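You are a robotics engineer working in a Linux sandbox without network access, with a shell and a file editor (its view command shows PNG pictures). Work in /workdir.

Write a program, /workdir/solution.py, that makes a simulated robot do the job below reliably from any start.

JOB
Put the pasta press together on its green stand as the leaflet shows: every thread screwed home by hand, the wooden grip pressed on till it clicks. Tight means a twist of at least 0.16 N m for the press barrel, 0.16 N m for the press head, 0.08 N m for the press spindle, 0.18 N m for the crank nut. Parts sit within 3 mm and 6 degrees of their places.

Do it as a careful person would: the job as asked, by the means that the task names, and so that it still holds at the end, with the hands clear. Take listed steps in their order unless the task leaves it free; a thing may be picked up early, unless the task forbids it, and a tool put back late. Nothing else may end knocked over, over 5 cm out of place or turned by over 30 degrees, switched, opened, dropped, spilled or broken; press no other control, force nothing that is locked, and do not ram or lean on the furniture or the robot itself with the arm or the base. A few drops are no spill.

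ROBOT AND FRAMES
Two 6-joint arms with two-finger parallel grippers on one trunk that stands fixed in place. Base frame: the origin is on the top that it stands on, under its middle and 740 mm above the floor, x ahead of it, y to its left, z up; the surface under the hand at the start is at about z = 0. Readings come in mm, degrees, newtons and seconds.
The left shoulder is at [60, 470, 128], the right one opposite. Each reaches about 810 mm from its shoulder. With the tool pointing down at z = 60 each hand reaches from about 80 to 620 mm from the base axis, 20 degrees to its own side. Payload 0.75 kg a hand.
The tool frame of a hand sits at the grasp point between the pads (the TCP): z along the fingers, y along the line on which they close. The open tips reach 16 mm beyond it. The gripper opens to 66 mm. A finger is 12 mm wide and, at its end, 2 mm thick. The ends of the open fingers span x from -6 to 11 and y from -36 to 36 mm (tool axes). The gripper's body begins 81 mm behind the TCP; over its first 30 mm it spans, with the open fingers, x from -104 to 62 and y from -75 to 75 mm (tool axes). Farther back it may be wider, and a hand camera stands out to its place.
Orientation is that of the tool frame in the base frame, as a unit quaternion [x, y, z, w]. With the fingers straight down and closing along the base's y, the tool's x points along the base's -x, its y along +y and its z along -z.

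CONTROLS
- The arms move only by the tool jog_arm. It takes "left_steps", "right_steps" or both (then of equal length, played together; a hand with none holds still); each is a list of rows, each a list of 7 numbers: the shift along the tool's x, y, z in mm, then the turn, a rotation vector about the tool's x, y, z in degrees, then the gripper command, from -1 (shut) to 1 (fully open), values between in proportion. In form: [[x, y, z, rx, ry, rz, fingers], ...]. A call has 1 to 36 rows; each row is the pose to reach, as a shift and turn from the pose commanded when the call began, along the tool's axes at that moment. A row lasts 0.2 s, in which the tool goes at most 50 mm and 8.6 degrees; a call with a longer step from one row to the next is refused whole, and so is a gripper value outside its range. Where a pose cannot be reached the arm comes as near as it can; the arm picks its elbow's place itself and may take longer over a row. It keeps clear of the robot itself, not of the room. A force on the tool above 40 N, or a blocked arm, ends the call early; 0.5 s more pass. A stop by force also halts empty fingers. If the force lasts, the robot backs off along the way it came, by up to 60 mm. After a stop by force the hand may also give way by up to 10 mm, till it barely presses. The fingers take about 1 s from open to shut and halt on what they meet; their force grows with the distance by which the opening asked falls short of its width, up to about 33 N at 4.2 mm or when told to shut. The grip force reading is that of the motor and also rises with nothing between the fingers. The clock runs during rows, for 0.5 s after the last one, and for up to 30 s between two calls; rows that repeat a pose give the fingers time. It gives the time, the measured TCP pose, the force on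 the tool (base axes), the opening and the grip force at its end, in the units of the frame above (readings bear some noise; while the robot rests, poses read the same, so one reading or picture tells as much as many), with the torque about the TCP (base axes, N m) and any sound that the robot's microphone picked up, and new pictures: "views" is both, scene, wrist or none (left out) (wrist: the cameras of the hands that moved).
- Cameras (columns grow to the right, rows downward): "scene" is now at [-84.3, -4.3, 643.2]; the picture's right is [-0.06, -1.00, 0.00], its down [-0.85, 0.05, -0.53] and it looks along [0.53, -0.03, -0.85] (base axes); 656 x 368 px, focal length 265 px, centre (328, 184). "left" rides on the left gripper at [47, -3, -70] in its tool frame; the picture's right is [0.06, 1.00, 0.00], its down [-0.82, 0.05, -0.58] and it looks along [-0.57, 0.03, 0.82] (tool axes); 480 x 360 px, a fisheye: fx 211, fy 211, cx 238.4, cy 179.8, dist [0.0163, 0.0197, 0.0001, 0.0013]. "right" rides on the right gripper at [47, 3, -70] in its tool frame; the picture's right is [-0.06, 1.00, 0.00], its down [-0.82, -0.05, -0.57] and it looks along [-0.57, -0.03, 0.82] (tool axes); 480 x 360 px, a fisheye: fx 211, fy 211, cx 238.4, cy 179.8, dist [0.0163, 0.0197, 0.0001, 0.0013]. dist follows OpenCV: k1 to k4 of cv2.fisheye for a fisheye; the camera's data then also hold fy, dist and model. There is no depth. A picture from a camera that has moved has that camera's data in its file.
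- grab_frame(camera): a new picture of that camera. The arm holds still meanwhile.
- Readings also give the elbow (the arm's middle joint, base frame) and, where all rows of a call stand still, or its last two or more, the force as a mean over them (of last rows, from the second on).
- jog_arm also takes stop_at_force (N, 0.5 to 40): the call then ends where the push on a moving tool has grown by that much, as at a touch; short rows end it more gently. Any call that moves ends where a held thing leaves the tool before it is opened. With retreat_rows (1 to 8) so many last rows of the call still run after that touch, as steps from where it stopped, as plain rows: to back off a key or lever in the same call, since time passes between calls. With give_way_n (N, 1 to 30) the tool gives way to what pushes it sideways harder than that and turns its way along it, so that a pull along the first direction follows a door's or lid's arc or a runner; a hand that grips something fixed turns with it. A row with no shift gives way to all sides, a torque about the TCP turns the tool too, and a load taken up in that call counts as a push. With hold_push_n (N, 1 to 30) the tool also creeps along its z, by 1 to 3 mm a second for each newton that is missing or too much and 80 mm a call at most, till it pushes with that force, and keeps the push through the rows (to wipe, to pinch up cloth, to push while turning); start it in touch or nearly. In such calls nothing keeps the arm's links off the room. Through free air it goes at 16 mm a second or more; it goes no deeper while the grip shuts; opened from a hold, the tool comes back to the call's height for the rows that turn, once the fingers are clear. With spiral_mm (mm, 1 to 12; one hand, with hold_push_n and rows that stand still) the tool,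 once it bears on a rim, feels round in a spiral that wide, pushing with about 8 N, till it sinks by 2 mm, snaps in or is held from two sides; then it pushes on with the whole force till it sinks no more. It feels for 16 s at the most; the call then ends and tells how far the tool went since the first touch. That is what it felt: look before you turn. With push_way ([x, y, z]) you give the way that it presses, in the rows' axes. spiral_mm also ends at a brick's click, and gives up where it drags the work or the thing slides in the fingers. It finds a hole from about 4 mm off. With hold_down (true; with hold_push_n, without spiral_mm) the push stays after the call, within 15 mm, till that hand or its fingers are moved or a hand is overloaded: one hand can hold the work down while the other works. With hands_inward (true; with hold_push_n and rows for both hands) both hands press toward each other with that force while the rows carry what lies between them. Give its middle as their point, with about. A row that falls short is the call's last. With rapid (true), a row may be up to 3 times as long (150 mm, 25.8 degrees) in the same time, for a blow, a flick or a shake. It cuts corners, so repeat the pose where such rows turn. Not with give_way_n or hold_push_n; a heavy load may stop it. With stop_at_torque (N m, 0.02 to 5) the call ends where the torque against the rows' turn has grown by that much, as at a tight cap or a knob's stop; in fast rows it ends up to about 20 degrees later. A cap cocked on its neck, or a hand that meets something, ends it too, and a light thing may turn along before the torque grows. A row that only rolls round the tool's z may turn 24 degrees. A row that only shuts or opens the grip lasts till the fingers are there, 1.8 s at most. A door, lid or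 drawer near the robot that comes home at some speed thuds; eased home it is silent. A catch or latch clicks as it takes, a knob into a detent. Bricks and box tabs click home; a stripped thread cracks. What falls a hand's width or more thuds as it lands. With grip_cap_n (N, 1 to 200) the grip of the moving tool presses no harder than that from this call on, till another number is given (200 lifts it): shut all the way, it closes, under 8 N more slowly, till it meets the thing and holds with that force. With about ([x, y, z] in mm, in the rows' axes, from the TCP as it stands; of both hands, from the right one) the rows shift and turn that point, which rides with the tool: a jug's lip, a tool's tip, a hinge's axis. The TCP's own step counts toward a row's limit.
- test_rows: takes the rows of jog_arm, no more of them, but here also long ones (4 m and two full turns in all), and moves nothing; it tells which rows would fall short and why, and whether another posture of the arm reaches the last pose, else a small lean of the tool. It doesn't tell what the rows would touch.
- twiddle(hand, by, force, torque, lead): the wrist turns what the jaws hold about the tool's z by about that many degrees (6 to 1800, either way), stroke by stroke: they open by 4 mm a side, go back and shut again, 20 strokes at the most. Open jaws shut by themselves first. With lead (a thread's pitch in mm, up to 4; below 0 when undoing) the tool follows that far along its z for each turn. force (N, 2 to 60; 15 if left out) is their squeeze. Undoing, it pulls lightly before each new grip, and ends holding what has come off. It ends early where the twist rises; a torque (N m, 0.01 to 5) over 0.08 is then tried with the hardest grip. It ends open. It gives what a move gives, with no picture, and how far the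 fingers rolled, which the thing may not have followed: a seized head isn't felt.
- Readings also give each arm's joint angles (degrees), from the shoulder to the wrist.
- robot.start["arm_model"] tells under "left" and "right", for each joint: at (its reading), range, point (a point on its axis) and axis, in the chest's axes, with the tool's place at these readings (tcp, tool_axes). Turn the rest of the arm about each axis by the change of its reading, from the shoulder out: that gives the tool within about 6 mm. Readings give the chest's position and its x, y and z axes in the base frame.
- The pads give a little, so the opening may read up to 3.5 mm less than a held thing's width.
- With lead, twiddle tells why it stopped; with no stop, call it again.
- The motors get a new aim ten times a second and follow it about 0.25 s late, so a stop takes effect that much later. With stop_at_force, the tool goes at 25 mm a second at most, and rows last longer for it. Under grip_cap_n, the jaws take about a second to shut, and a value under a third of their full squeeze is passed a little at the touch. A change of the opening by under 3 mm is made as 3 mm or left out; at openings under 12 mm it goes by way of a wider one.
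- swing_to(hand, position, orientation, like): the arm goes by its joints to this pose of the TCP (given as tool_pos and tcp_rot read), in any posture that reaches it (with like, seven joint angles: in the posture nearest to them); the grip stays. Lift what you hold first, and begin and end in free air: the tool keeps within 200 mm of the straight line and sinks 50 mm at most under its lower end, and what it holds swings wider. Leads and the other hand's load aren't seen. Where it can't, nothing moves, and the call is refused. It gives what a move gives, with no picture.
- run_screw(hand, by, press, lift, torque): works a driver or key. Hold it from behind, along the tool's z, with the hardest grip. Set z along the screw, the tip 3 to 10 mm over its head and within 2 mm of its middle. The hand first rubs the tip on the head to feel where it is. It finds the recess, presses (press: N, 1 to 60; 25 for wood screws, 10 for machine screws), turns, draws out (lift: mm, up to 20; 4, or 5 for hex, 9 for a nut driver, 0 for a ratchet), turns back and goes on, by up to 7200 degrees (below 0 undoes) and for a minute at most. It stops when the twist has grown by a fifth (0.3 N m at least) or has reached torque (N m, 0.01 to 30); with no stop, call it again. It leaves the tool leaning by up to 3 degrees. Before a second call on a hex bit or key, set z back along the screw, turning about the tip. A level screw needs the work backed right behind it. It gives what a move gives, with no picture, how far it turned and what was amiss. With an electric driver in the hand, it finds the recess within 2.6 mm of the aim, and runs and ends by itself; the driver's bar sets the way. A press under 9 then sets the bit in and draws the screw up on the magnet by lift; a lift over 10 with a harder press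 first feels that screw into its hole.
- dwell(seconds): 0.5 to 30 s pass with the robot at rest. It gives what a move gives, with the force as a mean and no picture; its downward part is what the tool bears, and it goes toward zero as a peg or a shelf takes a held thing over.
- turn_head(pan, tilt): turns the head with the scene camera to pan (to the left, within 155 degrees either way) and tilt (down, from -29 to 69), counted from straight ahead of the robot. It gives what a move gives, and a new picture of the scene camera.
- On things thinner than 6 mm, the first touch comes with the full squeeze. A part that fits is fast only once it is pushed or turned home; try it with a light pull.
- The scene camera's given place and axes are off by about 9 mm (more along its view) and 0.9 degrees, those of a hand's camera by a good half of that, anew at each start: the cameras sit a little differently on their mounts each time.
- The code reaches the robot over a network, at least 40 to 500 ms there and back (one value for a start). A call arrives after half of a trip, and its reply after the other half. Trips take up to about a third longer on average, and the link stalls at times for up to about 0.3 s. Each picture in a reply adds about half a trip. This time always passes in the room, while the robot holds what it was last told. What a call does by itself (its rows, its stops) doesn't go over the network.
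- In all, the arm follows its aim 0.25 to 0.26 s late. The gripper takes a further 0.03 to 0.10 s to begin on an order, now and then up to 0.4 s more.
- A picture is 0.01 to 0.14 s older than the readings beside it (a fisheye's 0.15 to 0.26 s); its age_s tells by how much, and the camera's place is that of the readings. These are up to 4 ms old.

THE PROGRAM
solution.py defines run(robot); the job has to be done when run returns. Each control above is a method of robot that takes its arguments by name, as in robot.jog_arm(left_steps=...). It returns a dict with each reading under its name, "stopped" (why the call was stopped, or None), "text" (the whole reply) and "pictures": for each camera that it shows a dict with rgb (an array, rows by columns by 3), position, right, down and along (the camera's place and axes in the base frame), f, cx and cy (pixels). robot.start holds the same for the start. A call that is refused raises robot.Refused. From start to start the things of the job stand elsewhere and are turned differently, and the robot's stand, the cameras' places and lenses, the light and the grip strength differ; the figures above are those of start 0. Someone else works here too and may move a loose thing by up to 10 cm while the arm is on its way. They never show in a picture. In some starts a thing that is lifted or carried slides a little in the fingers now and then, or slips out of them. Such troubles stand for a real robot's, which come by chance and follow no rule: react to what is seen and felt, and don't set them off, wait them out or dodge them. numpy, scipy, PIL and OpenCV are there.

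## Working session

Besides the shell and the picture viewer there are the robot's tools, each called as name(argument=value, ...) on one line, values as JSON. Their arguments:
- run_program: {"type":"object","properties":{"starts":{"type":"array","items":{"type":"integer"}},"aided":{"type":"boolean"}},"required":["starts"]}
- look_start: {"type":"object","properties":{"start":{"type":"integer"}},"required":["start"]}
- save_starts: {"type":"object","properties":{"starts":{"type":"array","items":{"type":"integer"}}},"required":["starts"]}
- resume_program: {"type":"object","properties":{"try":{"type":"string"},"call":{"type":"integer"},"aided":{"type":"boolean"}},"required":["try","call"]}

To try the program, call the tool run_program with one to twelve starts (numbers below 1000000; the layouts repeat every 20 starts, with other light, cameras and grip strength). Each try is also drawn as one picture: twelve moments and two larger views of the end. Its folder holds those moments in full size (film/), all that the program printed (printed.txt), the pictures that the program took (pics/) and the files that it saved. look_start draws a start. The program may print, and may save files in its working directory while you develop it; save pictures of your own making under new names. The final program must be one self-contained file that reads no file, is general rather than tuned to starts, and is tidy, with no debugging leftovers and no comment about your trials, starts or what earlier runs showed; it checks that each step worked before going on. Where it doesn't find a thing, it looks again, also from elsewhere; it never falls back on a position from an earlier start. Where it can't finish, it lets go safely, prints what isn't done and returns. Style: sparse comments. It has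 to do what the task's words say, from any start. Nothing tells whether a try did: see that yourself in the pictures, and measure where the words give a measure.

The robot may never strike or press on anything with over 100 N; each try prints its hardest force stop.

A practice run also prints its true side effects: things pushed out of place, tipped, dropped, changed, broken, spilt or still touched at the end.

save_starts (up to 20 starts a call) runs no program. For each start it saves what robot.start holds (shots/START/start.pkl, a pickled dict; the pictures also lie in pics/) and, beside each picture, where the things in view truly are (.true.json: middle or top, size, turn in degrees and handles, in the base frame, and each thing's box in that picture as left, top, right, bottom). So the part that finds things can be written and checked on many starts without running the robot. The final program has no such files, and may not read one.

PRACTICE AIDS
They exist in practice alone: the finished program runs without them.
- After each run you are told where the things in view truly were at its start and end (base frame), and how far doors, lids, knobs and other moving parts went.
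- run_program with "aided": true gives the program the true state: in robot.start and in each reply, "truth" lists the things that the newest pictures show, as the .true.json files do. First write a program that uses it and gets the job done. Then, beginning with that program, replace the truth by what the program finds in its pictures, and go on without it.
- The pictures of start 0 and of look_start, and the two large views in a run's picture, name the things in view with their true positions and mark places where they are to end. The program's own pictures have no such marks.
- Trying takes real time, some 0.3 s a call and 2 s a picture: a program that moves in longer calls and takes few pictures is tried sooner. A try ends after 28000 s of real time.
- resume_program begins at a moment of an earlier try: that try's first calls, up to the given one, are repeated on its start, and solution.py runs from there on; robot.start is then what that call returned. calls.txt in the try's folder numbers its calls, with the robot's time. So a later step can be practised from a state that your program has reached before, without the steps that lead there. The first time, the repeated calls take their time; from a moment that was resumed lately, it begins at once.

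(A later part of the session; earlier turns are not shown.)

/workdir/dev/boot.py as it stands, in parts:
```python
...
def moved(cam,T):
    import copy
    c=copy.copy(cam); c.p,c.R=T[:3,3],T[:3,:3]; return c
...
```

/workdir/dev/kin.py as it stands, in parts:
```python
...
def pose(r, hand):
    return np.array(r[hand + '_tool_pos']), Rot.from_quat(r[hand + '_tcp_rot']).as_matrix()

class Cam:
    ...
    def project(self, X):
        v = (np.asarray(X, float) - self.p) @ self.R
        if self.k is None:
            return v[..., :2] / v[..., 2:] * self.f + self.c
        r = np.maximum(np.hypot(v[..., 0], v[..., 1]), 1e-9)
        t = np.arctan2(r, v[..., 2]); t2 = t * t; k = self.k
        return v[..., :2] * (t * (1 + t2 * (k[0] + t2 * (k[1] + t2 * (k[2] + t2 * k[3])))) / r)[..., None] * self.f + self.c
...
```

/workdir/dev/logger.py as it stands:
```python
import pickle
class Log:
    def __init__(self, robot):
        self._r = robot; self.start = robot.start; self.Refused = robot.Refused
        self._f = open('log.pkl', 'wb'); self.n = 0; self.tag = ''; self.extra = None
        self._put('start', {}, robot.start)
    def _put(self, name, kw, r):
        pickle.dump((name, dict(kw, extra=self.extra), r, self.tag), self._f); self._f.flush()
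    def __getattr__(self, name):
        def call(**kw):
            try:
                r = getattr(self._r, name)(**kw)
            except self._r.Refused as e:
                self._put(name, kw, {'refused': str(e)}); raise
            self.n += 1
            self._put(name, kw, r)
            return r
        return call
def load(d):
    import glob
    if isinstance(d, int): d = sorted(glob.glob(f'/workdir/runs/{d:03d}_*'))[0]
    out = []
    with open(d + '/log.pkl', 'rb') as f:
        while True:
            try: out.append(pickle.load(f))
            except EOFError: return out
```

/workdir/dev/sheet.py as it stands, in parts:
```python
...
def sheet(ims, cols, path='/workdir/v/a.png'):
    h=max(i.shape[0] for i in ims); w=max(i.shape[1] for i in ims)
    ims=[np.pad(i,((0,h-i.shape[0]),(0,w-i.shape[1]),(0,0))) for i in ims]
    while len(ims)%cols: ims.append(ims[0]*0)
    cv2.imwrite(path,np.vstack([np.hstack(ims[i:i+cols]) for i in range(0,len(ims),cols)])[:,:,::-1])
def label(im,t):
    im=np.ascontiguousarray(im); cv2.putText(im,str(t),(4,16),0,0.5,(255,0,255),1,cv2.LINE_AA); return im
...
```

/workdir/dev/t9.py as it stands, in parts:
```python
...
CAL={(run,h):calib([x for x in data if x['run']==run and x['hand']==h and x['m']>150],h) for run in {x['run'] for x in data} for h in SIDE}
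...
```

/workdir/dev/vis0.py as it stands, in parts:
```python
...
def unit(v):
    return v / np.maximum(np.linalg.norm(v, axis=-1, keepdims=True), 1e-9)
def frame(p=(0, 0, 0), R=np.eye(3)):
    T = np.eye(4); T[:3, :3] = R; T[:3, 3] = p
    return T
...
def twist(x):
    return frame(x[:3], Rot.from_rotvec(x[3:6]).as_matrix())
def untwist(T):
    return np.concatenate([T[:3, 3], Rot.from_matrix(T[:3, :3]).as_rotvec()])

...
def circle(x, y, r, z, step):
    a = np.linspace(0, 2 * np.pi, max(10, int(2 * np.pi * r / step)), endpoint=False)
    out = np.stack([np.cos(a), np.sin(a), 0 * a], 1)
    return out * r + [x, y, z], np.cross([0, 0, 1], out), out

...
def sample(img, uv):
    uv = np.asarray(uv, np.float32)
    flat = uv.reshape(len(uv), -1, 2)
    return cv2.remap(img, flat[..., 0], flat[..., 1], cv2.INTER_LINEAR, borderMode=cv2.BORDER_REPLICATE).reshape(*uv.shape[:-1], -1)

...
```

```bash
cd /workdir/dev; cat boot.py ba.py t9.py; cat ../solution.py
```

```text
import sys; sys.path.insert(0,'/workdir/dev')
from vis0 import *; from logger import load; from sheet import *
from scipy.optimize import least_squares
import pickle, itertools
np.set_printoptions(precision=2,suppress=True,linewidth=160)
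def chroma(rgb):
    f=np.log(cv2.GaussianBlur(rgb,(0,0),0.8).astype(np.float32)+6)
    l,a,b=f.mean(2),f[...,0]-f[...,1],f[...,2]-f[...,1]
    m=(l>np.percentile(l[:200],55))&(np.abs(a)<0.3)&(np.abs(b)<0.45); m[200:]=0
    return l-np.median(l[m]),a-np.median(a[m]),b-np.median(b[m])
def blobs(rgb):
    l,a,b=chroma(rgb); out={}
    cls={'gold':(b<-0.4)&(a>0.05)&(a<-0.55*b)&(l>-1.6),'copper':(b<-0.25)&(a>0.4)&(a<-1.6*b)&(a>-0.6*b)&(l>-1.3),'red':(a>0.6)&(a>-2.5*b),'blue':(b>0.3)&(a<-0.2)&(l>-1.6),
         'brown':(a>0.25)&(a<0.7)&(b<0)&(a>-1.2*b)&(l<-0.6),'wood':(a>0.1)&(a<0.35)&(b<-0.12)&(b>-0.4)&(l>-0.6)}
    for k,m in cls.items():
        m=cv2.morphologyEx(cv2.morphologyEx(m.astype(np.uint8),cv2.MORPH_OPEN,np.ones((2,2))),cv2.MORPH_CLOSE,np.ones((5,5)))
        n,lab,st,ce=cv2.connectedComponentsWithStats(m)
        out[k]=np.array([[*ce[i],st[i,4]] for i in range(1,n) if st[i,4]>25]).reshape(-1,3)
    return out
KIND={'spaghetti die':('copper',38),'blue piston':('blue',48),'press crank':('red',50),'press barrel':('gold',75),'press head':('gold',55),'crank nut':('gold',24),'wooden crank grip':('brown',33),'spindle holder':('wood',62)}
def moved(cam,T):
    import copy
    c=copy.copy(cam); c.p,c.R=T[:3,3],T[:3,:3]; return c
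def coarse(cam,truth):
    B=blobs(cam.rgb); T0=frame(cam.p,cam.R); pairs=[]
    for n,(k,d) in KIND.items():
        if n not in truth: continue
        X=np.array(truth[n]['centre']); u=cam.project(X); ex=(d/np.linalg.norm(X-cam.p)*211)**2*0.8
        for b in B[k]:
            if np.linalg.norm(b[:2]-u)<55 and 0.45<b[2]/ex<2.2: pairs.append((n,X,b[:2]))
    if len(pairs)<3: return None
    X=np.array([p[1] for p in pairs]); U=np.array([p[2] for p in pairs])
    def res(x,idx): return np.concatenate([(moved(cam,T0@twist(x)).project(X[idx])-U[idx]).ravel()/2,x[:3]/8,x[3:]/0.07])
    best=None
    for i,j in itertools.combinations(range(len(pairs)),2):
        if pairs[i][0]==pairs[j][0]: continue
        x=least_squares(res,np.zeros(6),args=([i,j],),max_nfev=4).x
        e=np.linalg.norm(moved(cam,T0@twist(x)).project(X)-U,axis=1); sc=np.maximum(0,8-e).sum()
        if best is None or sc>best[0]: best=(sc,np.where(e<8)[0])
    if best is None or len(best[1])<3: return None
    x=least_squares(res,np.zeros(6),args=(best[1],),loss='soft_l1').x
    return T0@twist(x),len(best[1])
if __name__=='__main__':
    data=[]
    for d in ('005_start0','006_start2','006_start4','006_start9'):
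        L=load('/workdir/runs/'+d); last={}; state=None
        for i,(n,kw,r,tag) in enumerate(L):
            for t in r.get('truth') or []: last[t['name']]=t
            if 't' in r: state=r
            if n=='grab_frame':
                h=kw['camera']; cam=Cam(r['pictures'][h]); c=coarse(cam,last)
                data.append(dict(run=d,i=i,hand=h,tag=tag,cam=cam,truth=dict(last),r={k:v for k,v in state.items() if k not in('pictures','text')},extra=kw.get('extra'),T=c and c[0],n=c and c[1]))
        for h in SIDE:
            E=np.array([untwist(inv(frame(x['cam'].p,x['cam'].R))@x['T'])*[1,1,1,57.3,57.3,57.3] for x in data if x['run']==d and x['hand']==h and x['T'] is not None])
            if len(E): print(d,h,len(E),np.median(E,0),E.std(0))
    pickle.dump(data,open('/workdir/dev/data0.pkl','wb'))
from boot import *; from models0 import *
from scipy.spatial import cKDTree
import os, copy, json
def finger_mask(data):
    M={}
    for key in {(x['run'],x['hand']) for x in data}:
        A=np.array([x['cam'].rgb.max(2) for x in data if (x['run'],x['hand'])==key and not x['tag'].startswith('grip ')])
        m=(np.percentile(A,85,axis=0)<95).astype(np.uint8)
        M[key]=cv2.dilate(m,np.ones((9,9)))
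    return M
def points(x,k,S,P,M):
    cam=moved(x['cam'],x['T'])
    near=[j for j in P if j!=k and (cam.project(P[j][:3,3])[1]<400) and np.linalg.norm(P[j][:3,3]-P[k][:3,3])<260]
    W,G,u,n,outer=contour(cam,S[k],P[k],[(S[j],P[j]) for j in near],px=3)
    ok=M[x['run'],x['hand']][u[:,1].astype(int),u[:,0].astype(int)]==0
    return cam,W[ok],G[ok],u[ok],n[ok]
def bodies(x,PO):
    out={}
    for n,t in x['truth'].items():
        if n in NAME and (x['run'],n,tuple(t['centre'])) in PO: out[NAME[n]]=(x['run'],n,tuple(t['centre']))
    out['stand']=(x['run'],'stand'); return out
def refine(x,S,PO,M,use,reach,widths):
    K=bodies(x,PO); P={k:PO[v] for k,v in K.items()}; feat=features(x['cam'].rgb); Js,Ps,Ws=[],[],[]
    for k in P:
        if k not in use or np.linalg.norm(P[k][:3,3]-x['T'][:3,3])>520: continue
        cam,W,G,u,n=points(x,k,S,P,M)
        if len(W)<5: continue
        pos,w=peaks(*edges(feat,u,n,reach)); Js.append(-np.hstack([G,np.cross(W-cam.p,G)])); Ws.append(w)
    if not Js: x['q']=0; return
    d,H,wt,res=settle(np.vstack(Js),pos,np.vstack(Ws),np.diag(1/np.array([6,6,6,.03,.03,.03])**2),np.zeros(6),widths) if False else settle(np.vstack(Js),np.vstack([peaks(*edges(feat,*points(x,k,S,P,M)[3:],reach))[0] for k in P if k in use and np.linalg.norm(P[k][:3,3]-x['T'][:3,3])<=520 and len(points(x,k,S,P,M)[1])>=5]),np.vstack(Ws),np.diag(1/np.array([6,6,6,.03,.03,.03])**2),np.zeros(6),widths)
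    x['T']=frame(x['T'][:3,3]+d[:3],Rot.from_rotvec(d[3:]).as_matrix()@x['T'][:3,:3]); x['q']=wt.mean(); x['m']=len(wt)
def joint_step(data,D,PO,PRI,M,reach,sd,free_dims=True,only=None):
    S={k:build(k,d) for k,d in D.items()}
    dims=[(k,a) for k in D for a in D[k] if a!='c' and (only is None or k in only)] if free_dims else []
    Sd={(k,a):build(k,{**D[k],a:D[k][a]+0.3}) for k,a in dims}
    keys=list(PO); n0=len(dims); n1=n0+6*len(keys); N=n1+6*len(data); H=np.zeros((N,N)); b=np.zeros(N); st={}
    for ix,x in enumerate(data):
        K=bodies(x,PO); P={k:PO[v] for k,v in K.items()}; feat=features(x['cam'].rgb)
        for k in P:
            dist=np.linalg.norm(P[k][:3,3]-x['T'][:3,3])
            if dist>450: continue
            cam,W,G,u,n=points(x,k,S,P,M)
            if len(W)<8: continue
            pos,w=peaks(*edges(feat,u,n,reach)); p=w*np.exp(-0.5*(pos/sd)**2); tot=p.sum(1); wt=tot/(tot+0.08); res=(p*pos).sum(1)/np.maximum(tot,1e-9)
            st.setdefault(k,[]).append(np.c_[wt,res])
            cols=[np.hstack([G,np.cross(W-P[k][:3,3],G)]),-np.hstack([G,np.cross(W-cam.p,G)])]; idx=[*range(n0+6*keys.index(K[k]),n0+6*keys.index(K[k])+6),*range(n1+6*ix,n1+6*ix+6)]
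            for j,(kk,a) in enumerate(dims):
                if kk==k:
                    _,_,u2,n2,_=contour(cam,Sd[kk,a],P[k],px=3)
                    dd,i=cKDTree(np.c_[u2,n2*4]).query(np.c_[u,n*4])
                    cols.append((((u2[i]-u)*(n+n2[i])/2).sum(1)/0.3*(dd<2.5))[:,None]); idx.append(j)
            J=np.hstack(cols); H[np.ix_(idx,idx)]+=(J.T*wt)@J; b[idx]+=(J.T*wt)@res
    for j,(k,a) in enumerate(dims):
        H[j,j]+=5 if (k,a) not in FIX else 1e6
    for j,key in enumerate(keys):
        s=slice(n0+6*j,n0+6*j+6); T0,sg=PRI[key]; e=np.r_[PO[key][:3,3]-T0[:3,3],Rot.from_matrix(PO[key][:3,:3]@T0[:3,:3].T).as_rotvec()]
        H[s,s]+=np.diag(1/sg**2); b[s]-=e/sg**2
    H[n1:,n1:]+=np.diag(np.tile(1/np.array([5,5,5,.03,.03,.03])**2,len(data)))
    d=np.linalg.solve(H,b); up=lambda T,d: frame(T[:3,3]+d[:3],Rot.from_rotvec(d[3:]).as_matrix()@T[:3,:3])
    for j,(k,a) in enumerate(dims): D[k][a]=round(float(D[k][a]+np.clip(d[j],-2.5,2.5)),2)
    for j,key in enumerate(keys): PO[key]=up(PO[key],d[n0+6*j:n0+6*j+6])
    for ix,x in enumerate(data):
        x['T']=up(x['T'],d[n1+6*ix:n1+6*ix+6]); x['H']=H[n1+6*ix:n1+6*ix+6,n1+6*ix:n1+6*ix+6].copy()
    print(' '.join(f"{k}:{np.vstack(v)[:,0].mean():.2f}/{np.sqrt(np.average(np.vstack(v)[:,1]**2,weights=np.vstack(v)[:,0])):.2f}" for k,v in st.items()),flush=True)
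FIX={('die','h'),('piston','h'),('nut','h'),('holder','h')}
def show(xs,D,PO,M):
    S={k:build(k,d) for k,d in D.items()}; ims=[]
    for x in xs:
        P={k:PO[v] for k,v in bodies(x,PO).items()}
        ims.append(label(draw(x['cam'],[(points(x,k,S,P,M)[3],(255,0,255)) for k in P])[:500],f"{x['run']} {x['i']}"))
    sheet(ims,2)
if __name__=='__main__':
    data=pickle.load(open('data0.pkl','rb')); M=finger_mask([x for x in data if x['run']!='005_start0'])
    data=[x for x in data if x['T'] is not None and x['run']!='005_start0' and not x['tag'].startswith('grip ')]
    PO,PRI={},{}
    for run in {x['run'] for x in data}:
        for t in load('/workdir/runs/'+run)[0][2]['truth']:
            if t['name'] in NAME:
                key=(run,t['name'],tuple(t['centre'])); PO[key]=true_pose(t); lying=t['tilt']>45
                PRI[key]=(PO[key],np.array([1,1,.5,.01,.01,.02]) if lying else np.array([.3,.3,.02,1e-4,1e-4,.01]) if 'crank'!=NAME[t['name']] else np.array([1,1,.02,1e-4,1e-4,.01]))
        PO[run,'stand']=frame([0,0,-1000])
    S={k:build(k,d) for k,d in DIM.items()}
    for x in data:
        for reach,w in ((7,(4,3,2,1.5)),(4,(2,1.5,1,.8))): refine(x,S,PO,M,set(S)-{'stand'},reach,w)
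    print(np.round([x['q'] for x in data],1))
    data=[x for x in data if x['q']>0.5]
    # bolts and ring
    for run in sorted({x['run'] for x in data}):
        acc=np.zeros((400,600)); cnt=np.zeros((400,600))+1; gx,gy=np.mgrid[100:500,-250:350]
        for x in data:
            if x['run']==run and x['tag']=='stand':
                u=moved(x['cam'],x['T']).project(np.dstack([gx,gy,0*gx+10])); ok=(sample(M[run,x['hand']]*255,u)[...,0]==0)&(u>0).all(2)&(u[...,1]<360)
                acc+=sample(x['cam'].rgb,u).mean(2)*ok; cnt+=ok
        cv2.imwrite(f'/workdir/v/{run}.png',acc/cnt)
    pickle.dump((data,DIM,PO,PRI,M),open('data1.pkl','wb'))
    sheet([cv2.imread(f'/workdir/v/{run}.png') for run in sorted({x['run'] for x in data})],3)
from ba import *
def calib(X,h):
    pre=[inv(frame(*pose(x['r'],h)))@frame(x['cam'].p,x['cam'].R) for x in X]
    M0=frame(np.mean([m[:3,3] for m in pre],0),Rot.from_matrix([m[:3,:3] for m in pre]).mean().as_matrix())
    Q=[]
    for x in X:
        T=frame(x['cam'].p,x['cam'].R)@inv(M0); Q.append(ik(h,T[:3,3],T[:3,:3]))
    def res(v):
        out=[]
        for x,q in zip(X,Q):
            T=frame(*fk(h,q+v[:6]))@M0@twist(v[6:12])
            out.append(np.r_[T[:3,3]-x['T'][:3,3],np.degrees(Rot.from_matrix(T[:3,:3]@x['T'][:3,:3].T).as_rotvec())*4])
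        return np.r_[np.ravel(out),v[:6]/0.05,v[6:9]/5,v[9:12]/0.006]
    v=least_squares(res,np.zeros(12),loss='soft_l1').x
    return v[:6],M0,M0@twist(v[6:])
def true_cam(cam,h,C):
    T=frame(cam.p,cam.R)@inv(C[1]); q=ik(h,T[:3,3],T[:3,:3])
    return moved(cam,frame(*fk(h,q+C[0]))@C[2])
data,D,PO,PRI,M=pickle.load(open('data3.pkl','rb'))
CAL={(run,h):calib([x for x in data if x['run']==run and x['hand']==h and x['m']>150],h) for run in {x['run'] for x in data} for h in SIDE}
if __name__=='__main__':
    ims=[]
    for n,kw,r,tag in load(9):
        if 't' in r: st=r
        if n=='grab_frame' and tag in('yaw 0 1','yaw 90 1','near yaw 90 1','near yaw 0 1'):
            cam=true_cam(Cam(r['pictures']['left']),'left',CAL['006_start9','left'])
            T=frame(*fk('right',ik('right',*pose(st,'right'))+CAL['006_start9','right'][0]))
            near='near' in tag; s=6 if near else 2.4; W=75 if near else 130; ax=0 if 'yaw 0' in tag else 1
            gz,gr=np.meshgrid(np.arange(-100 if near else -270,25,1/s),np.arange(-W,W,1/s) if not near else np.arange(-65,65,1/s)); W=65 if near else W
            im=sample(cam.rgb,cam.project(T[:3,3]+gz[...,None]*T[:3,2]+gr[...,None]*T[:3,ax])); im=((im/255)**0.5*255).astype(np.uint8).copy()
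            for z in range(-260,21,20): x=int((z-gz[0,0])*s); cv2.line(im,(x,0),(x,2000),(255,0,255),1) if z%40==0 else 0; cv2.putText(im,str(z),(x+2,12),0,0.4,(255,255,0))
            for q in range(-120,121,20): y=int((q+W)*s); cv2.line(im,(0,y),(2000,y),(255,0,255),1) if q%40==0 else 0; cv2.putText(im,str(q),(2,y),0,0.4,(255,255,0))
            ims.append(im); print(tag,carry(inv(T),cam.p))
    sheet(ims,2)
import sys; sys.path.insert(0, '/workdir/dev')
from arm0 import *
from logger import Log

def run(robot):
    robot = Log(robot)
    A = {h: Arm(robot, h) for h in SIDE}
    a, b = A['right'], A['left']
    a.swing([300, -300, 200], down(0))
    b.swing([300, 170, 290], down(-90, 55))
    a.joint([300, -130, 170], down(0))
    for yaw, g in ((0, 1), (45, 1), (90, 1), (90, -1), (-90, 1), (180, 1)):
        robot.tag = f'yaw {yaw} {g}'
        a.grip = g; a.joint(a.p, down(yaw)); a.line(a.p, hold=6)
        robot.grab_frame(camera='left')
    b.joint([300, 80, 200], down(-90, 55)); b.line(b.p, hold=3)
    for yaw, g in ((90, 1), (0, 1)):
        robot.tag = f'near yaw {yaw} {g}'
        a.grip = g; a.joint([300, -90, 180], down(yaw)); a.line(a.p, hold=6)
        robot.grab_frame(camera='left')
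```

View /workdir/start0/pics/000_scene.png

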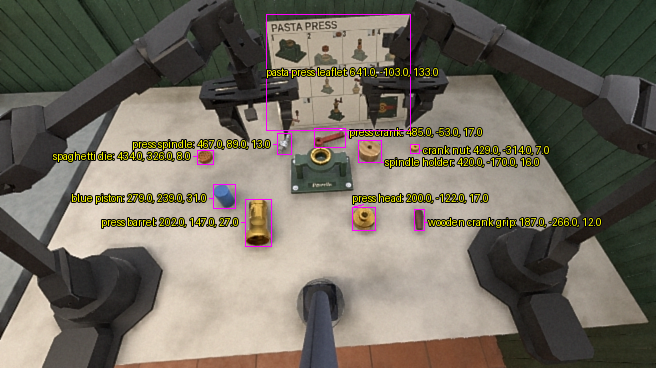

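```bash
cd /workdir; ls start0/pics shots/0/pics runs/006_start2 | head -40; python3 - <<'E'
import json,glob
for n in range(20):
    f=sorted(glob.glob(f'/workdir/shots/{n}/pics/*.true.json'))
    T={}
    for x in f:
        d=json.load(open(x))
        for t in (d if isinstance(d,list) else d.get('things',d)):
            T[t['name']]=t
    h=T.get('spindle holder')
    s=(h['centre'][0]-70,h['centre'][1]+150) if h else None
    print(n,s,' '.join(f"{k.split()[-1]}({t['centre'][0]:.0f},{t['centre'][1]:.0f}|{t['yaw']:.0f})" for k,t in sorted(T.items()) if k!='spindle holder'))
E
```

```text
runs/006_start2:
calls.txt
film
film.png
log.pkl
pics
printed.txt
solution.py

shots/0/pics:
000_left.json
000_left.png
000_left.true.json
000_right.json
000_right.png
000_right.true.json
000_scene.json
000_scene.png
000_scene.true.json

start0/pics:
000_left.json
000_left.png
000_right.json
000_right.png
000_scene.json
000_scene.png
0 (350.0, -20.0) piston(279,239|-145) nut(429,-314|126) leaflet(641,-103|-88) barrel(202,147|4) crank(485,-53|-72) head(200,-122|103) spindle(467,89|-24) die(434,326|26) grip(187,-266|170)
1 (350.0, 80.0) piston(239,-33|-123) nut(520,-179|-18) leaflet(664,-10|-90) barrel(486,39|-167) crank(97,-129|-97) head(226,132|117) spindle(219,-219|117) die(367,308|45) grip(291,-210|73)
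2 (350.0, -20.0) piston(387,290|-100) nut(537,-203|82) leaflet(612,80|-83) barrel(413,133|-166) crank(139,-44|32) head(133,230|157) spindle(293,156|58) die(334,-194|149) grip(115,-127|-92)
3 (350.0, 30.0) piston(245,131|92) nut(449,55|-21) leaflet(580,-43|-90) barrel(381,187|4) crank(396,-296|-37) head(237,215|19) spindle(325,-161|158) die(101,27|102) grip(225,44|55)
4 (300.0, 130.0) piston(148,136|-120) nut(418,196|63) leaflet(578,143|-89) barrel(315,345|86) crank(346,-197|-12) head(117,55|171) spindle(196,215|-17) die(281,-65|70) grip(376,-99|51)
5 (300.0, -20.0) piston(294,189|-146) nut(302,-161|149) leaflet(614,-3|-90) barrel(436,55|-145) crank(151,-24|-37) head(273,284|4) spindle(16,-137|64) die(191,168|167) grip(349,-255|-164)
6 (350.0, 30.0) piston(120,139|-180) nut(409,-195|39) leaflet(659,30|-90) barrel(492,89|-7) crank(196,36|108) head(402,254|-120) spindle(294,-187|-151) die(424,350|-139) grip(518,-302|-32)
7 (350.0, -20.0) piston(245,-40|-175) nut(256,-117|-113) leaflet(650,47|-91) barrel(477,68|-79) crank(480,-325|-164) head(283,317|-108) spindle(450,-38|-149) die(93,8|107) grip(264,-191|-135)
8 (300.0, -20.0) piston(193,78|158) nut(263,-252|-75) leaflet(603,-41|-93) barrel(412,309|179) crank(218,-142|-39) head(122,-60|-4) spindle(140,-248|133) die(351,193|178) grip(436,-107|168)
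9 (300.0, 80.0) piston(327,252|19) nut(288,-214|107) leaflet(582,53|-87) barrel(398,354|-122) crank(224,-106|-31) head(180,298|-81) spindle(146,122|-136) die(413,121|-66) grip(185,32|124)
10 None piston(228,103|-38) nut(451,149|123) leaflet(645,74|-89) barrel(104,220|-160) crank(131,-120|97) head(436,272|-60) spindle(474,22|84) die(257,251|-59) grip(391,-183|117)
11 (300.0, 30.0) piston(350,166|125) nut(231,-122|42) leaflet(586,62|-93) barrel(186,214|90) crank(141,75|-60) head(422,27|-37) spindle(357,269|-131) die(182,326|-134) grip(351,-223|141)
12 (300.0, 80.0) piston(431,76|0) nut(482,-41|66) leaflet(615,62|-89) barrel(360,354|71) crank(310,-228|-79) head(154,35|176) spindle(168,212|126) die(425,201|12) grip(222,-112|-63)
13 (300.0, -20.0) piston(413,117|-52) nut(455,-289|5) leaflet(608,-39|-92) barrel(428,1|-59) crank(268,-269|-172) head(184,26|180) spindle(442,-109|144) die(315,231|102) grip(124,-93|-2)
14 (300.0, 30.0) piston(65,61|-93) nut(402,-187|160) leaflet(605,61|-89) barrel(248,324|180) crank(146,-41|145) head(349,221|-87) spindle(166,66|-147) die(244,242|-169) grip(424,-240|-1)
15 (300.0, 130.0) piston(118,223|-95) leaflet(578,133|-92) barrel(349,445|103) crank(134,-123|54) head(153,82|153) spindle(237,304|-76) die(430,111|112) grip(405,-219|-5)
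16 (300.0, -20.0) piston(334,158|129) nut(442,-32|-48) leaflet(600,-120|-94) barrel(135,-50|119) crank(103,-225|-76) head(273,233|2) spindle(247,-257|-157) die(185,126|-51) grip(235,-166|165)
17 (300.0, 30.0) piston(217,324|-149) nut(185,-11|69) leaflet(541,85|-91) barrel(340,248|-142) crank(213,-205|-76) head(105,156|-30) spindle(263,-355|143) die(126,-28|75) grip(407,-294|169)
18 (350.0, -20.0) piston(151,231|-161) nut(365,139|-134) leaflet(646,-60|-87) barrel(289,284|17) crank(221,79|155) head(241,-23|117) spindle(261,-297|-6) die(292,173|-112) grip(495,-172|175)
19 (350.0, -20.0) piston(193,-75|-20) nut(234,-308|57) leaflet(623,25|-93) barrel(431,154|-76) crank(465,22|112) head(158,153|-108) spindle(426,-98|-19) die(278,111|75) grip(216,-153|68)
```

```bash
cd /workdir; cat runs/006_start2/solution.py | head -70; python3 - <<'E'
import sys; sys.path.insert(0,'dev')
from logger import load
L=load('/workdir/runs/006_start2')
print([(i,t,kw.get('camera')[0]) for i,(n,kw,r,t) in enumerate(L) if n=='grab_frame'])
E
```

```text
import sys; sys.path.insert(0, '/workdir/dev')
from arm0 import *
from logger import Log

def run(robot):
    robot = Log(robot)
    T = {t['name']: t for t in robot.start['truth']}
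    A = {h: Arm(robot, h) for h in SIDE}
    park = lambda h: (np.array([230, 400 * SIDE[h], 260.]), down(-20 * SIDE[h]))
    for h in SIDE:
        A[h].swing(*park(h))
    stand = np.array(T['spindle holder']['centre']) + [-90, 150, 0]
    rng = np.random.default_rng(1)
    def plan(hand, X, dist, elev, daz, off):
        d = X - shoulder(hand)
        az = np.degrees(np.arctan2(d[1], d[0])) + daz
        R = down(az, 90 - elev + off - 35)
        v = rz(np.radians(az)) @ np.array([np.cos(np.radians(elev)), 0, -np.sin(np.radians(elev))])
        p = X - v * dist - R @ [47, 0, -70] + [0, 0, 8]
        for dz in (0, max(0, 170 - p[2])):
            q = ik(hand, p + [0, 0, dz], R)
            if q is None or (q < LOW + 0.1).any() or (q > HIGH - 0.1).any() or q[2] < 0.45 or q[4] < 0.4: return None
        for l in ([0, 0, 0], [47, 0, -80], [62, 70, -100], [62, -70, -100], [-100, 0, -100]):
            w = p + R @ l
            if w[2] < 50 or (np.hypot(*(w - stand)[:2]) < 130 and w[2] < 135) or w[0] < 90 or w[0] - 0.55 * w[2] > 470: return None
        return p, R
    for h in SIDE:
        a = A[h]
        for g in (0.5, 0, -0.5, -1, 1):
            robot.tag = f'grip {g}'
            a.grip = g; a.line(a.p, hold=5); robot.grab_frame(camera=h)
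        jobs = [('stand', stand + [0, 0, 30], (170, 330), (25, 85))] * 26
        for n in ('press spindle', 'press crank', 'press barrel', 'wooden crank grip', 'press head'):
            X = np.array(T[n]['centre'])
            if (X[1] > 0) == (h == 'left'):
                jobs += [(n, X, (115, 150), (35, 90))] * 4
        for n, X, D, E in jobs:
            for _ in range(300):
                P = plan(h, X, rng.uniform(*D), rng.uniform(*E), rng.uniform(-110, 110), rng.uniform(5, 25))
                if P: break
            if not P: continue
            robot.tag = n
            up = lambda p: np.array([p[0], p[1], max(p[2], 170)])
            if a.p[2] < 170: a.line(up(a.p))
            a.joint(up(P[0]), P[1])
            a.line(P[0], hold=3)
            robot.grab_frame(camera=h)
        if a.p[2] < 170: a.line(up(a.p))
        a.joint(*park(h))
[(4, 'grip 0.5', 'l'), (6, 'grip 0', 'l'), (8, 'grip -0.5', 'l'), (10, 'grip -1', 'l'), (12, 'grip 1', 'l'), (15, 'stand', 'l'), (18, 'stand', 'l'), (22, 'stand', 'l'), (25, 'stand', 'l'), (29, 'stand', 'l'), (32, 'stand', 'l'), (36, 'stand', 'l'), (39, 'stand', 'l'), (42, 'stand', 'l'), (46, 'stand', 'l'), (50, 'stand', 'l'), (53, 'stand', 'l'), (56, 'stand', 'l'), (59, 'stand', 'l'), (63, 'stand', 'l'), (67, 'stand', 'l'), (71, 'stand', 'l'), (74, 'stand', 'l'), (77, 'stand', 'l'), (80, 'stand', 'l'), (83, 'stand', 'l'), (87, 'stand', 'l'), (90, 'stand', 'l'), (93, 'stand', 'l'), (96, 'stand', 'l'), (99, 'stand', 'l'), (102, 'press spindle', 'l'), (106, 'press spindle', 'l'), (110, 'press spindle', 'l'), (114, 'press spindle', 'l'), (118, 'press barrel', 'l'), (122, 'press barrel', 'l'), (126, 'press barrel', 'l'), (130, 'press barrel', 'l'), (134, 'press head', 'l'), (138, 'press head', 'l'), (142, 'press head', 'l'), (146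, 'press head', 'l'), (150, 'grip 0.5', 'r'), (152, 'grip 0', 'r'), (154, 'grip -0.5', 'r'), (156, 'grip -1', 'r'), (158, 'grip 1', 'r'), (161, 'stand', 'r'), (164, 'stand', 'r'), (167, 'stand', 'r'), (170, 'stand', 'r'), (174, 'stand', 'r'), (177, 'stand', 'r'), (181, 'stand', 'r'), (184, 'stand', 'r'), (187, 'stand', 'r'), (190, 'stand', 'r'), (193, 'stand', 'r'), (196, 'stand', 'r'), (199, 'stand', 'r'), (202, 'stand', 'r'), (205, 'stand', 'r'), (208, 'stand', 'r'), (212, 'stand', 'r'), (216, 'stand', 'r'), (219, 'stand', 'r'), (222, 'stand', 'r'), (225, 'stand', 'r'), (228, 'stand', 'r'), (231, 'stand', 'r'), (234, 'stand', 'r'), (237, 'stand', 'r'), (241, 'stand', 'r'), (245, 'press crank', 'r'), (249, 'press crank', 'r'), (253, 'press crank', 'r'), (257, 'press crank', 'r'), (261, 'wooden crank grip', 'r'), (265, 'wooden crank grip', 'r'), (269, 'wooden crank grip', 'r'), (273, 'wooden crank grip', 'r')]
```

```bash
cd /workdir; python3 - <<'E'
import sys; sys.path.insert(0,'dev')
from sheet import *
L=load('/workdir/runs/006_start2')
ims=[label(L[i][2]['pictures'][L[i][1]['camera']]['rgb'].copy(),i) for i in (12,10,15,29,106,110,161,249,261)]
sheet(ims,3)
E
```

```text
(no output)
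```

View /workdir/v/a.png

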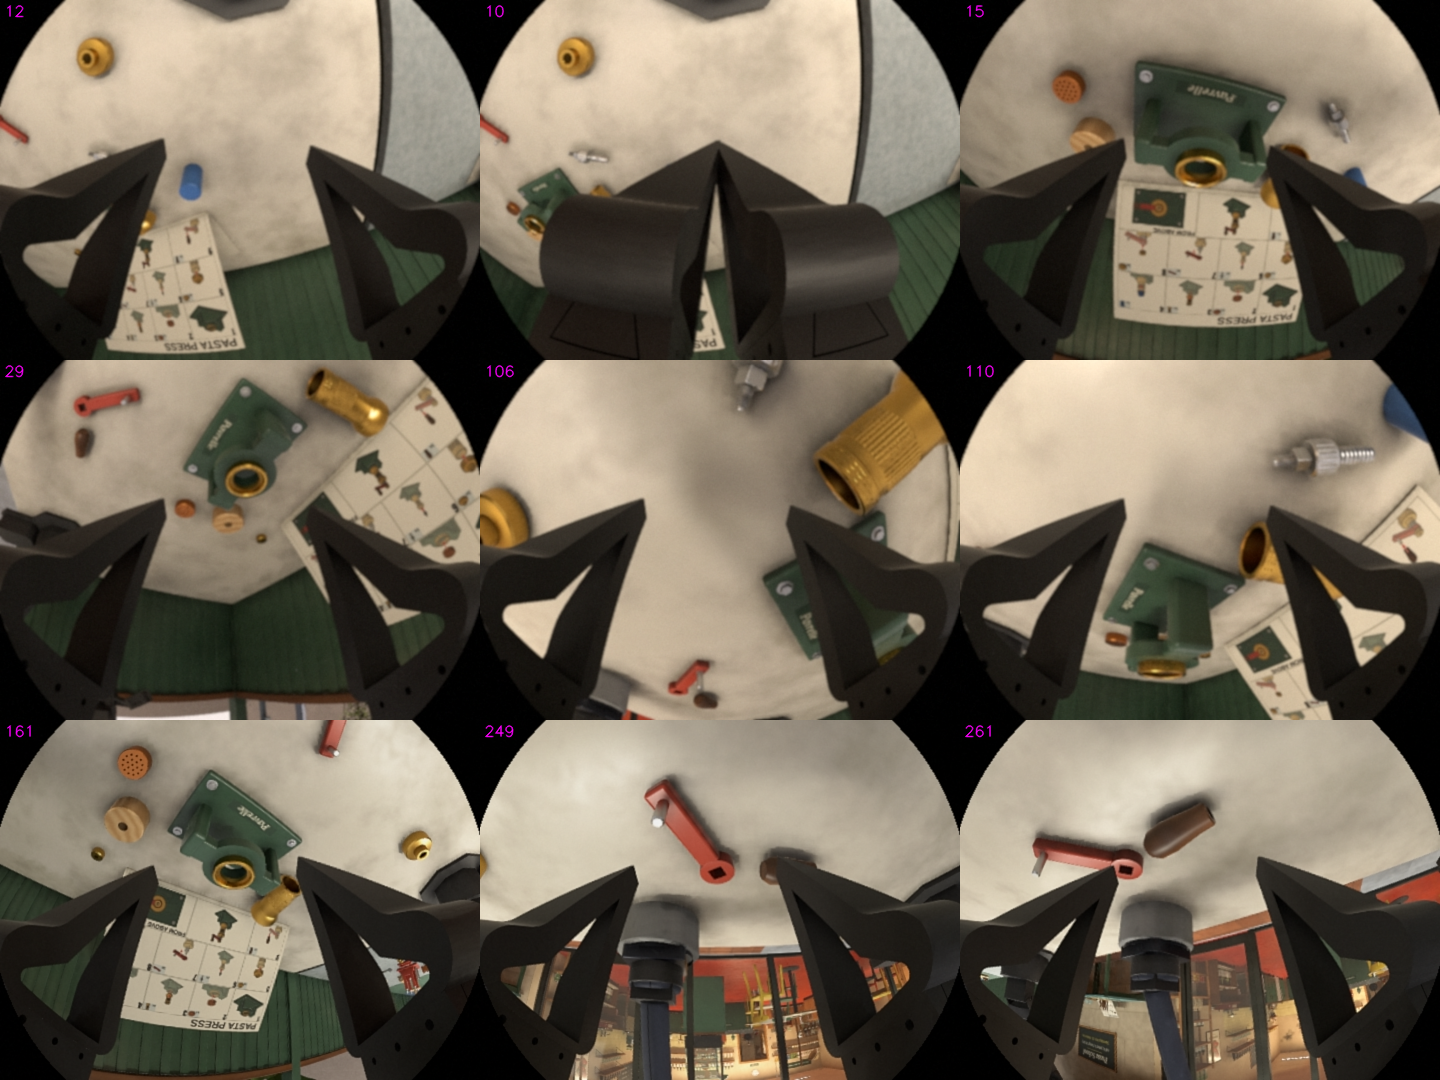

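```bash
cd /workdir/dev; cat > t10.py <<'E'
from t9 import *
X=[]
for run in ('006_start2','006_start4','006_start9'):
    for n,kw,r,tag in load('/workdir/runs/'+run):
        if 't' in r: st=r
        if n=='grab_frame' and tag.startswith('grip '):
            h=kw['camera']; X.append((run,h,st[h+'_finger_gap'],Cam(r['pictures'][h])))
print([x[2] for x in X[:10]])
for k,c in CAL.items(): print(k,np.degrees(c[0]),c[1][:3,3],c[2][:3,3],np.degrees(untwist(inv(c[1])@c[2])[3:]))
ims=[]
for run,h,g,cam in X:
    if g<60 and not (run=='006_start2' and h=='left'): continue
    c=moved(cam,CAL[run,h][2]); 
    for s in (-1,1):
        u=c.project([3,s*g/2,16]); x0,y0=int(u[0])-30,int(u[1])-15
        im=cv2.resize((255*(cam.rgb[y0:y0+60,x0:x0+60]/255)**.5).astype(np.uint8),None,fx=4,fy=4,interpolation=cv2.INTER_CUBIC)
        for x in (-1,7):
            for y in (0,2):
                p=(c.project([x,s*(g/2+y),16])-[x0,y0]+.5)*4-.5; cv2.circle(im,tuple(p.round().astype(int)),2,(255,0,255),-1)
        ims.append(label(im,f'{run[-1]}{h[0]} {g}'))
sheet(ims,6)
E
python3 t10.py
```

```text
[49.9, 32.9, 17.1, 0.0, 65.4, 49.9, 32.9, 17.1, 0.0, 66.0]
('006_start4', 'left') [ 0.36 -0.39  0.56 -0.28 -0.65  1.68] [ 46.84  -2.89 -69.61] [ 41.45  -0.   -65.95] [-0.42 -0.62 -0.35]
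('006_start4', 'right') [-1.12 -0.64  0.31  2.68  0.41  1.31] [ 46.12   3.3  -69.85] [ 48.05   3.35 -68.01] [-0.19  0.28  0.2 ]
('006_start9', 'left') [-0.34 -0.44  0.68  1.12  0.01  1.05] [ 46.78  -2.64 -69.54] [ 48.11  -2.53 -81.08] [-0.31 -0.43 -0.26]
('006_start9', 'right') [ 0.23  0.18 -0.09 -0.4  -0.39  2.45] [ 46.45   3.81 -70.15] [ 42.98   8.36 -60.37] [-0.23 -0.56 -0.23]
('006_start2', 'left') [ 2.48 -0.1   0.01 -4.16 -2.93  1.68] [ 46.85  -2.85 -69.5 ] [ 48.37  -5.51 -65.95] [-0.15  0.91  0.27]
('006_start2', 'right') [-0.83  0.76 -0.76  0.18  2.29 -2.95] [ 47.12   3.5  -70.32] [ 46.2    8.97 -69.92] [-0.27  0.16  0.05]
```

View /workdir/v/a.png

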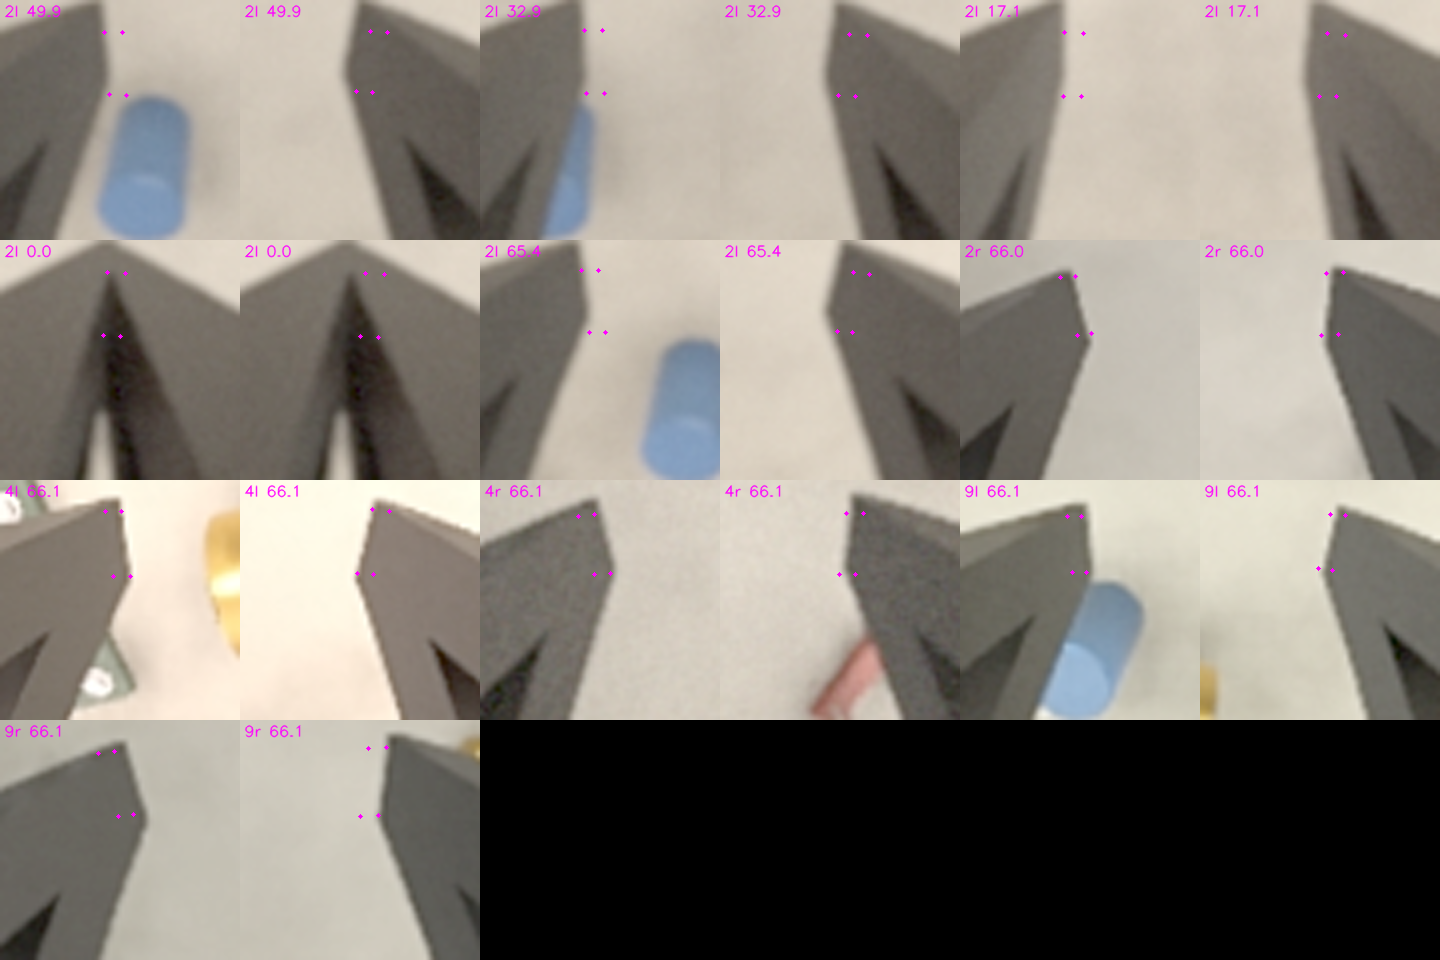

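```bash
cd /workdir/dev; cat > t11.py <<'E'
from t9 import *
X={}
for run in ('006_start2','006_start4','006_start9'):
    for n,kw,r,tag in load('/workdir/runs/'+run):
        if 't' in r: st=r
        if n=='grab_frame' and tag.startswith('grip ') and st[kw['camera']+'_finger_gap']>10:
            h=kw['camera']; X.setdefault((run,h),[]).append((st[h+'_finger_gap'],Cam(r['pictures'][h])))
K=sorted(X)
def lines(f,g,s):
    xa,xb,zt,y0,t,xc,xd,y2,y3=f; g=g/2
    P=lambda x,y,z: np.array([x,s*(g+y),z])
    return [(P(xb,y0+t,zt),P(xd,y3,-10)),(P(xa,y0,zt),P(xb,y0,zt)),(P(xa,y0,zt),P(xc,y2,-10))]
def pts(f,g,c):
    U,N=[],[]
    for s in (-1,1):
        mid=c.project(np.array([3,s*(g/2+5),0]))
        for (a,b),ts in zip(lines(f,g,s),(np.linspace(.1,.9,12),np.linspace(.2,.8,4),np.linspace(.1,.9,12))):
            W=a+(b-a)*ts[:,None]; u=c.project(W); t=unit(c.project(W+.01*(b-a))-u); n=t[:,::-1]*[1,-1]; n*=np.sign(((u-mid)*n).sum(1).mean()); U.append(u); N.append(n)
    return np.vstack(U),np.vstack(N)
DQ={}
for k in K:
    xs=[x for x in data if (x['run'],x['hand'])==k and x['m']>150]; M0=CAL[k][1]
    DQ[k]=[(ik(k[1],*(lambda T:(T[:3,3],T[:3,:3]))(frame(x['cam'].p,x['cam'].R)@inv(M0))),x['T']) for x in xs]
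v=np.r_[[-0.5,9,16,0,1,-11,15,1.5,13],np.ravel([np.r_[CAL[k][0],untwist(inv(CAL[k][1])@CAL[k][2])] for k in K])]
for reach in (12,6,3,2):
    E={}
    for j,k in enumerate(K):
        c6=v[9+12*j:21+12*j]
        for i,(g,cam) in enumerate(X[k]):
            u,n=pts(v[:9],g,moved(cam,CAL[k][1]@twist(c6[6:])))
            s=np.arange(-reach-1,reach+1.01,.25); f=sample(cam.rgb.astype(np.float32),u[:,None]+s[:,None]*n[:,None]).mean(2)
            d=f[:,6:]-f[:,:-6]; w=np.clip(d-0.6*d.max(1,keepdims=True),0,None); pos=(w*s[3:-3]).sum(1)/w.sum(1).clip(1e-6)
            E[k,i]=(u+n*pos[:,None],n,d.max(1)>25)
    def res(v,show=False):
        out=[];A=[];B=[]
        for j,k in enumerate(K):
            c6=v[9+12*j:21+12*j]; Mt=CAL[k][1]@twist(c6[6:])
            for i,(g,cam) in enumerate(X[k]):
                u,n=pts(v[:9],g,moved(cam,Mt)); e,_,ok=E[k,i]; A.append(((u-e)*n).sum(1)*ok)
            for q,Tt in DQ[k]:
                T=frame(*fk(k[1],q+c6[:6]))@Mt; B.append(np.r_[T[:3,3]-Tt[:3,3],np.degrees(Rot.from_matrix(T[:3,:3]@Tt[:3,:3].T).as_rotvec())*4])
            out.append(np.r_[c6[:6]/.05,c6[6:9]/5,c6[9:]/.006])
        if show: print('finger rms',np.std(np.concatenate(A)),'pose',np.std(B,0))
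        return np.concatenate([np.concatenate(A),np.ravel(B),*out,[(v[2]-16)*3,v[3]*3,(v[4]-1)*3,(v[5]+11)/3,(v[6]-15)/3]])
    v=least_squares(res,v,loss='soft_l1',max_nfev=6,x_scale='jac').x; res(v,True); print(v[:9])
for j,k in enumerate(K): c=v[9+12*j:21+12*j]; print(k,np.degrees(c[:6]),c[6:9],np.degrees(c[9:]))
E
time python3 t11.py
```

```text
finger rms 1.0284020933969504 pose [0.98 1.13 0.93 0.78 0.67 0.37]
[ -1.03   8.98  16.01  -0.01   1.35 -10.27  14.48   2.48  12.33]
finger rms 0.5581180430514746 pose [0.98 1.18 0.92 0.73 0.68 0.36]
[ -1.26   8.77  15.92  -0.02   1.23 -10.44  13.82   2.54  13.3 ]
finger rms 0.2638972356336224 pose [0.98 1.18 0.92 0.73 0.68 0.36]
[ -1.25   8.8   15.9   -0.03   1.19 -10.33  13.79   2.49  13.35]
finger rms 0.20577751642395856 pose [0.98 1.18 0.92 0.73 0.68 0.36]
[ -1.26   8.8   15.9   -0.03   1.18 -10.34  13.78   2.49  13.37]
('006_start2', 'left') [ 2.7  -0.17  0.35 -4.14 -3.12  2.12] [-0.6  -1.34  2.48] [-0.24  0.85  0.47]
('006_start2', 'right') [-0.83  0.74 -0.9   0.17  2.42 -2.86] [ 5.35 -0.56  1.29] [-0.25  0.21 -0.03]
('006_start4', 'left') [ 0.36 -0.35  0.59 -0.28 -0.73  1.53] [2.49 2.44 5.66] [-0.41 -0.53 -0.48]
('006_start4', 'right') [-1.07 -0.6   0.36  2.69  0.41  0.99] [-0.19 -2.06  0.09] [-0.26  0.03  0.43]
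('006_start9', 'left') [-0.38 -0.41  0.69  1.09 -0.03  0.62] [ -0.76   5.56 -10.58] [-0.31 -0.25 -0.59]
('006_start9', 'right') [ 0.37  0.03  0.08 -0.38 -0.4   2.15] [ 3.32 -3.25 10.17] [-0.22 -0.87  0.08]
real	0m28.979s
user	0m30.344s
sys	0m0.172s
```

```bash
cd /workdir
cd dev; cat > t12.py <<'E'
from boot import *
import glob
R=[]
for d in sorted(glob.glob('/workdir/runs/00[6]*')):
    L=load(d); prev={}
    for n,kw,r,tag in L:
        if n!='jog_arm' or 't' not in r or r['stopped']: continue
        e=kw['extra']; h=e['hand']; q=ik(h,*pose(r,h)); qc=ik(h,*e['cmd'])
        if q is None or qc is None: continue
        rows=kw[h+'_steps']
        if len(rows)>=5 and rows[-1]==rows[-3] and h in prev and rows[0][:6]!=rows[-1][:6] and (h+'_mean force') in r:
            p,Rm,O,A=fk(h,q,True); J=np.vstack([np.cross(A,p-O).T/1000,A.T])
            tau=J.T@np.r_[r[h+'_mean force'],r[h+'_wrist_torque']]
            # direction at the end of the line
            a=np.array(rows[-5][:6])-rows[-1][:6]; 
            if np.abs(a).max()<1e-6: prev[h]=qc; continue
            qb=ik(h,e['cmd'][0]+(prev['p'+h]-e['cmd'][0])*0.2,e['cmd'][1])
            R.append((d[-1]+h[0],q,np.degrees(qc-q),tau,np.degrees(qc-qb),np.degrees(qc-prev[h]),O,A,p))
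        prev[h]=qc; prev['p'+h]=e['cmd'][0]
print(len(R))
lag=np.array([r[2] for r in R]); tau=np.array([r[3] for r in R]); dq=np.array([r[4] for r in R]); dQ=np.array([r[5] for r in R])
def lever(r,j):
    O,A,p=r[6:9]; pts=[(O[0]+O[2])/2,O[2],O[4],p]; return [np.cross(x-O[j],[0,0,-1])@A[j]/1000 for x in pts[{0:0,1:1,2:2,3:3,4:3,5:3}[j]:]]
import matplotlib; matplotlib.use('Agg'); import matplotlib.pyplot as plt
f,ax=plt.subplots(2,6,figsize=(20,7))
for j in range(6):
    G=np.array([lever(r,j) for r in R]); X=np.c_[lag[:,j],G,np.ones(len(R))]
    c=np.linalg.lstsq(X,tau[:,j],rcond=None)[0]; print(j,'tau=',c,'res',np.std(X@c-tau[:,j]))
    ax[0,j].scatter(lag[:,j],tau[:,j],c=np.sign(dq[:,j]),s=8); ax[1,j].scatter(G[:,-2] if j in(1,2) else G[:,-1],lag[:,j],c=np.sign(dq[:,j])*(abs(dQ[:,j])>1.5),s=8)
plt.tight_layout(); plt.savefig('/workdir/v/a.png',dpi=70)
E
python3 t12.py
```

```text
68Traceback (most recent call last):
  File "/workdir/dev/t12.py", line 24, in <module>
    import matplotlib; matplotlib.use('Agg'); import matplotlib.pyplot as plt
    ^^^^^^^^^^^^^^^^^
ModuleNotFoundError: No module named 'matplotlib'
```

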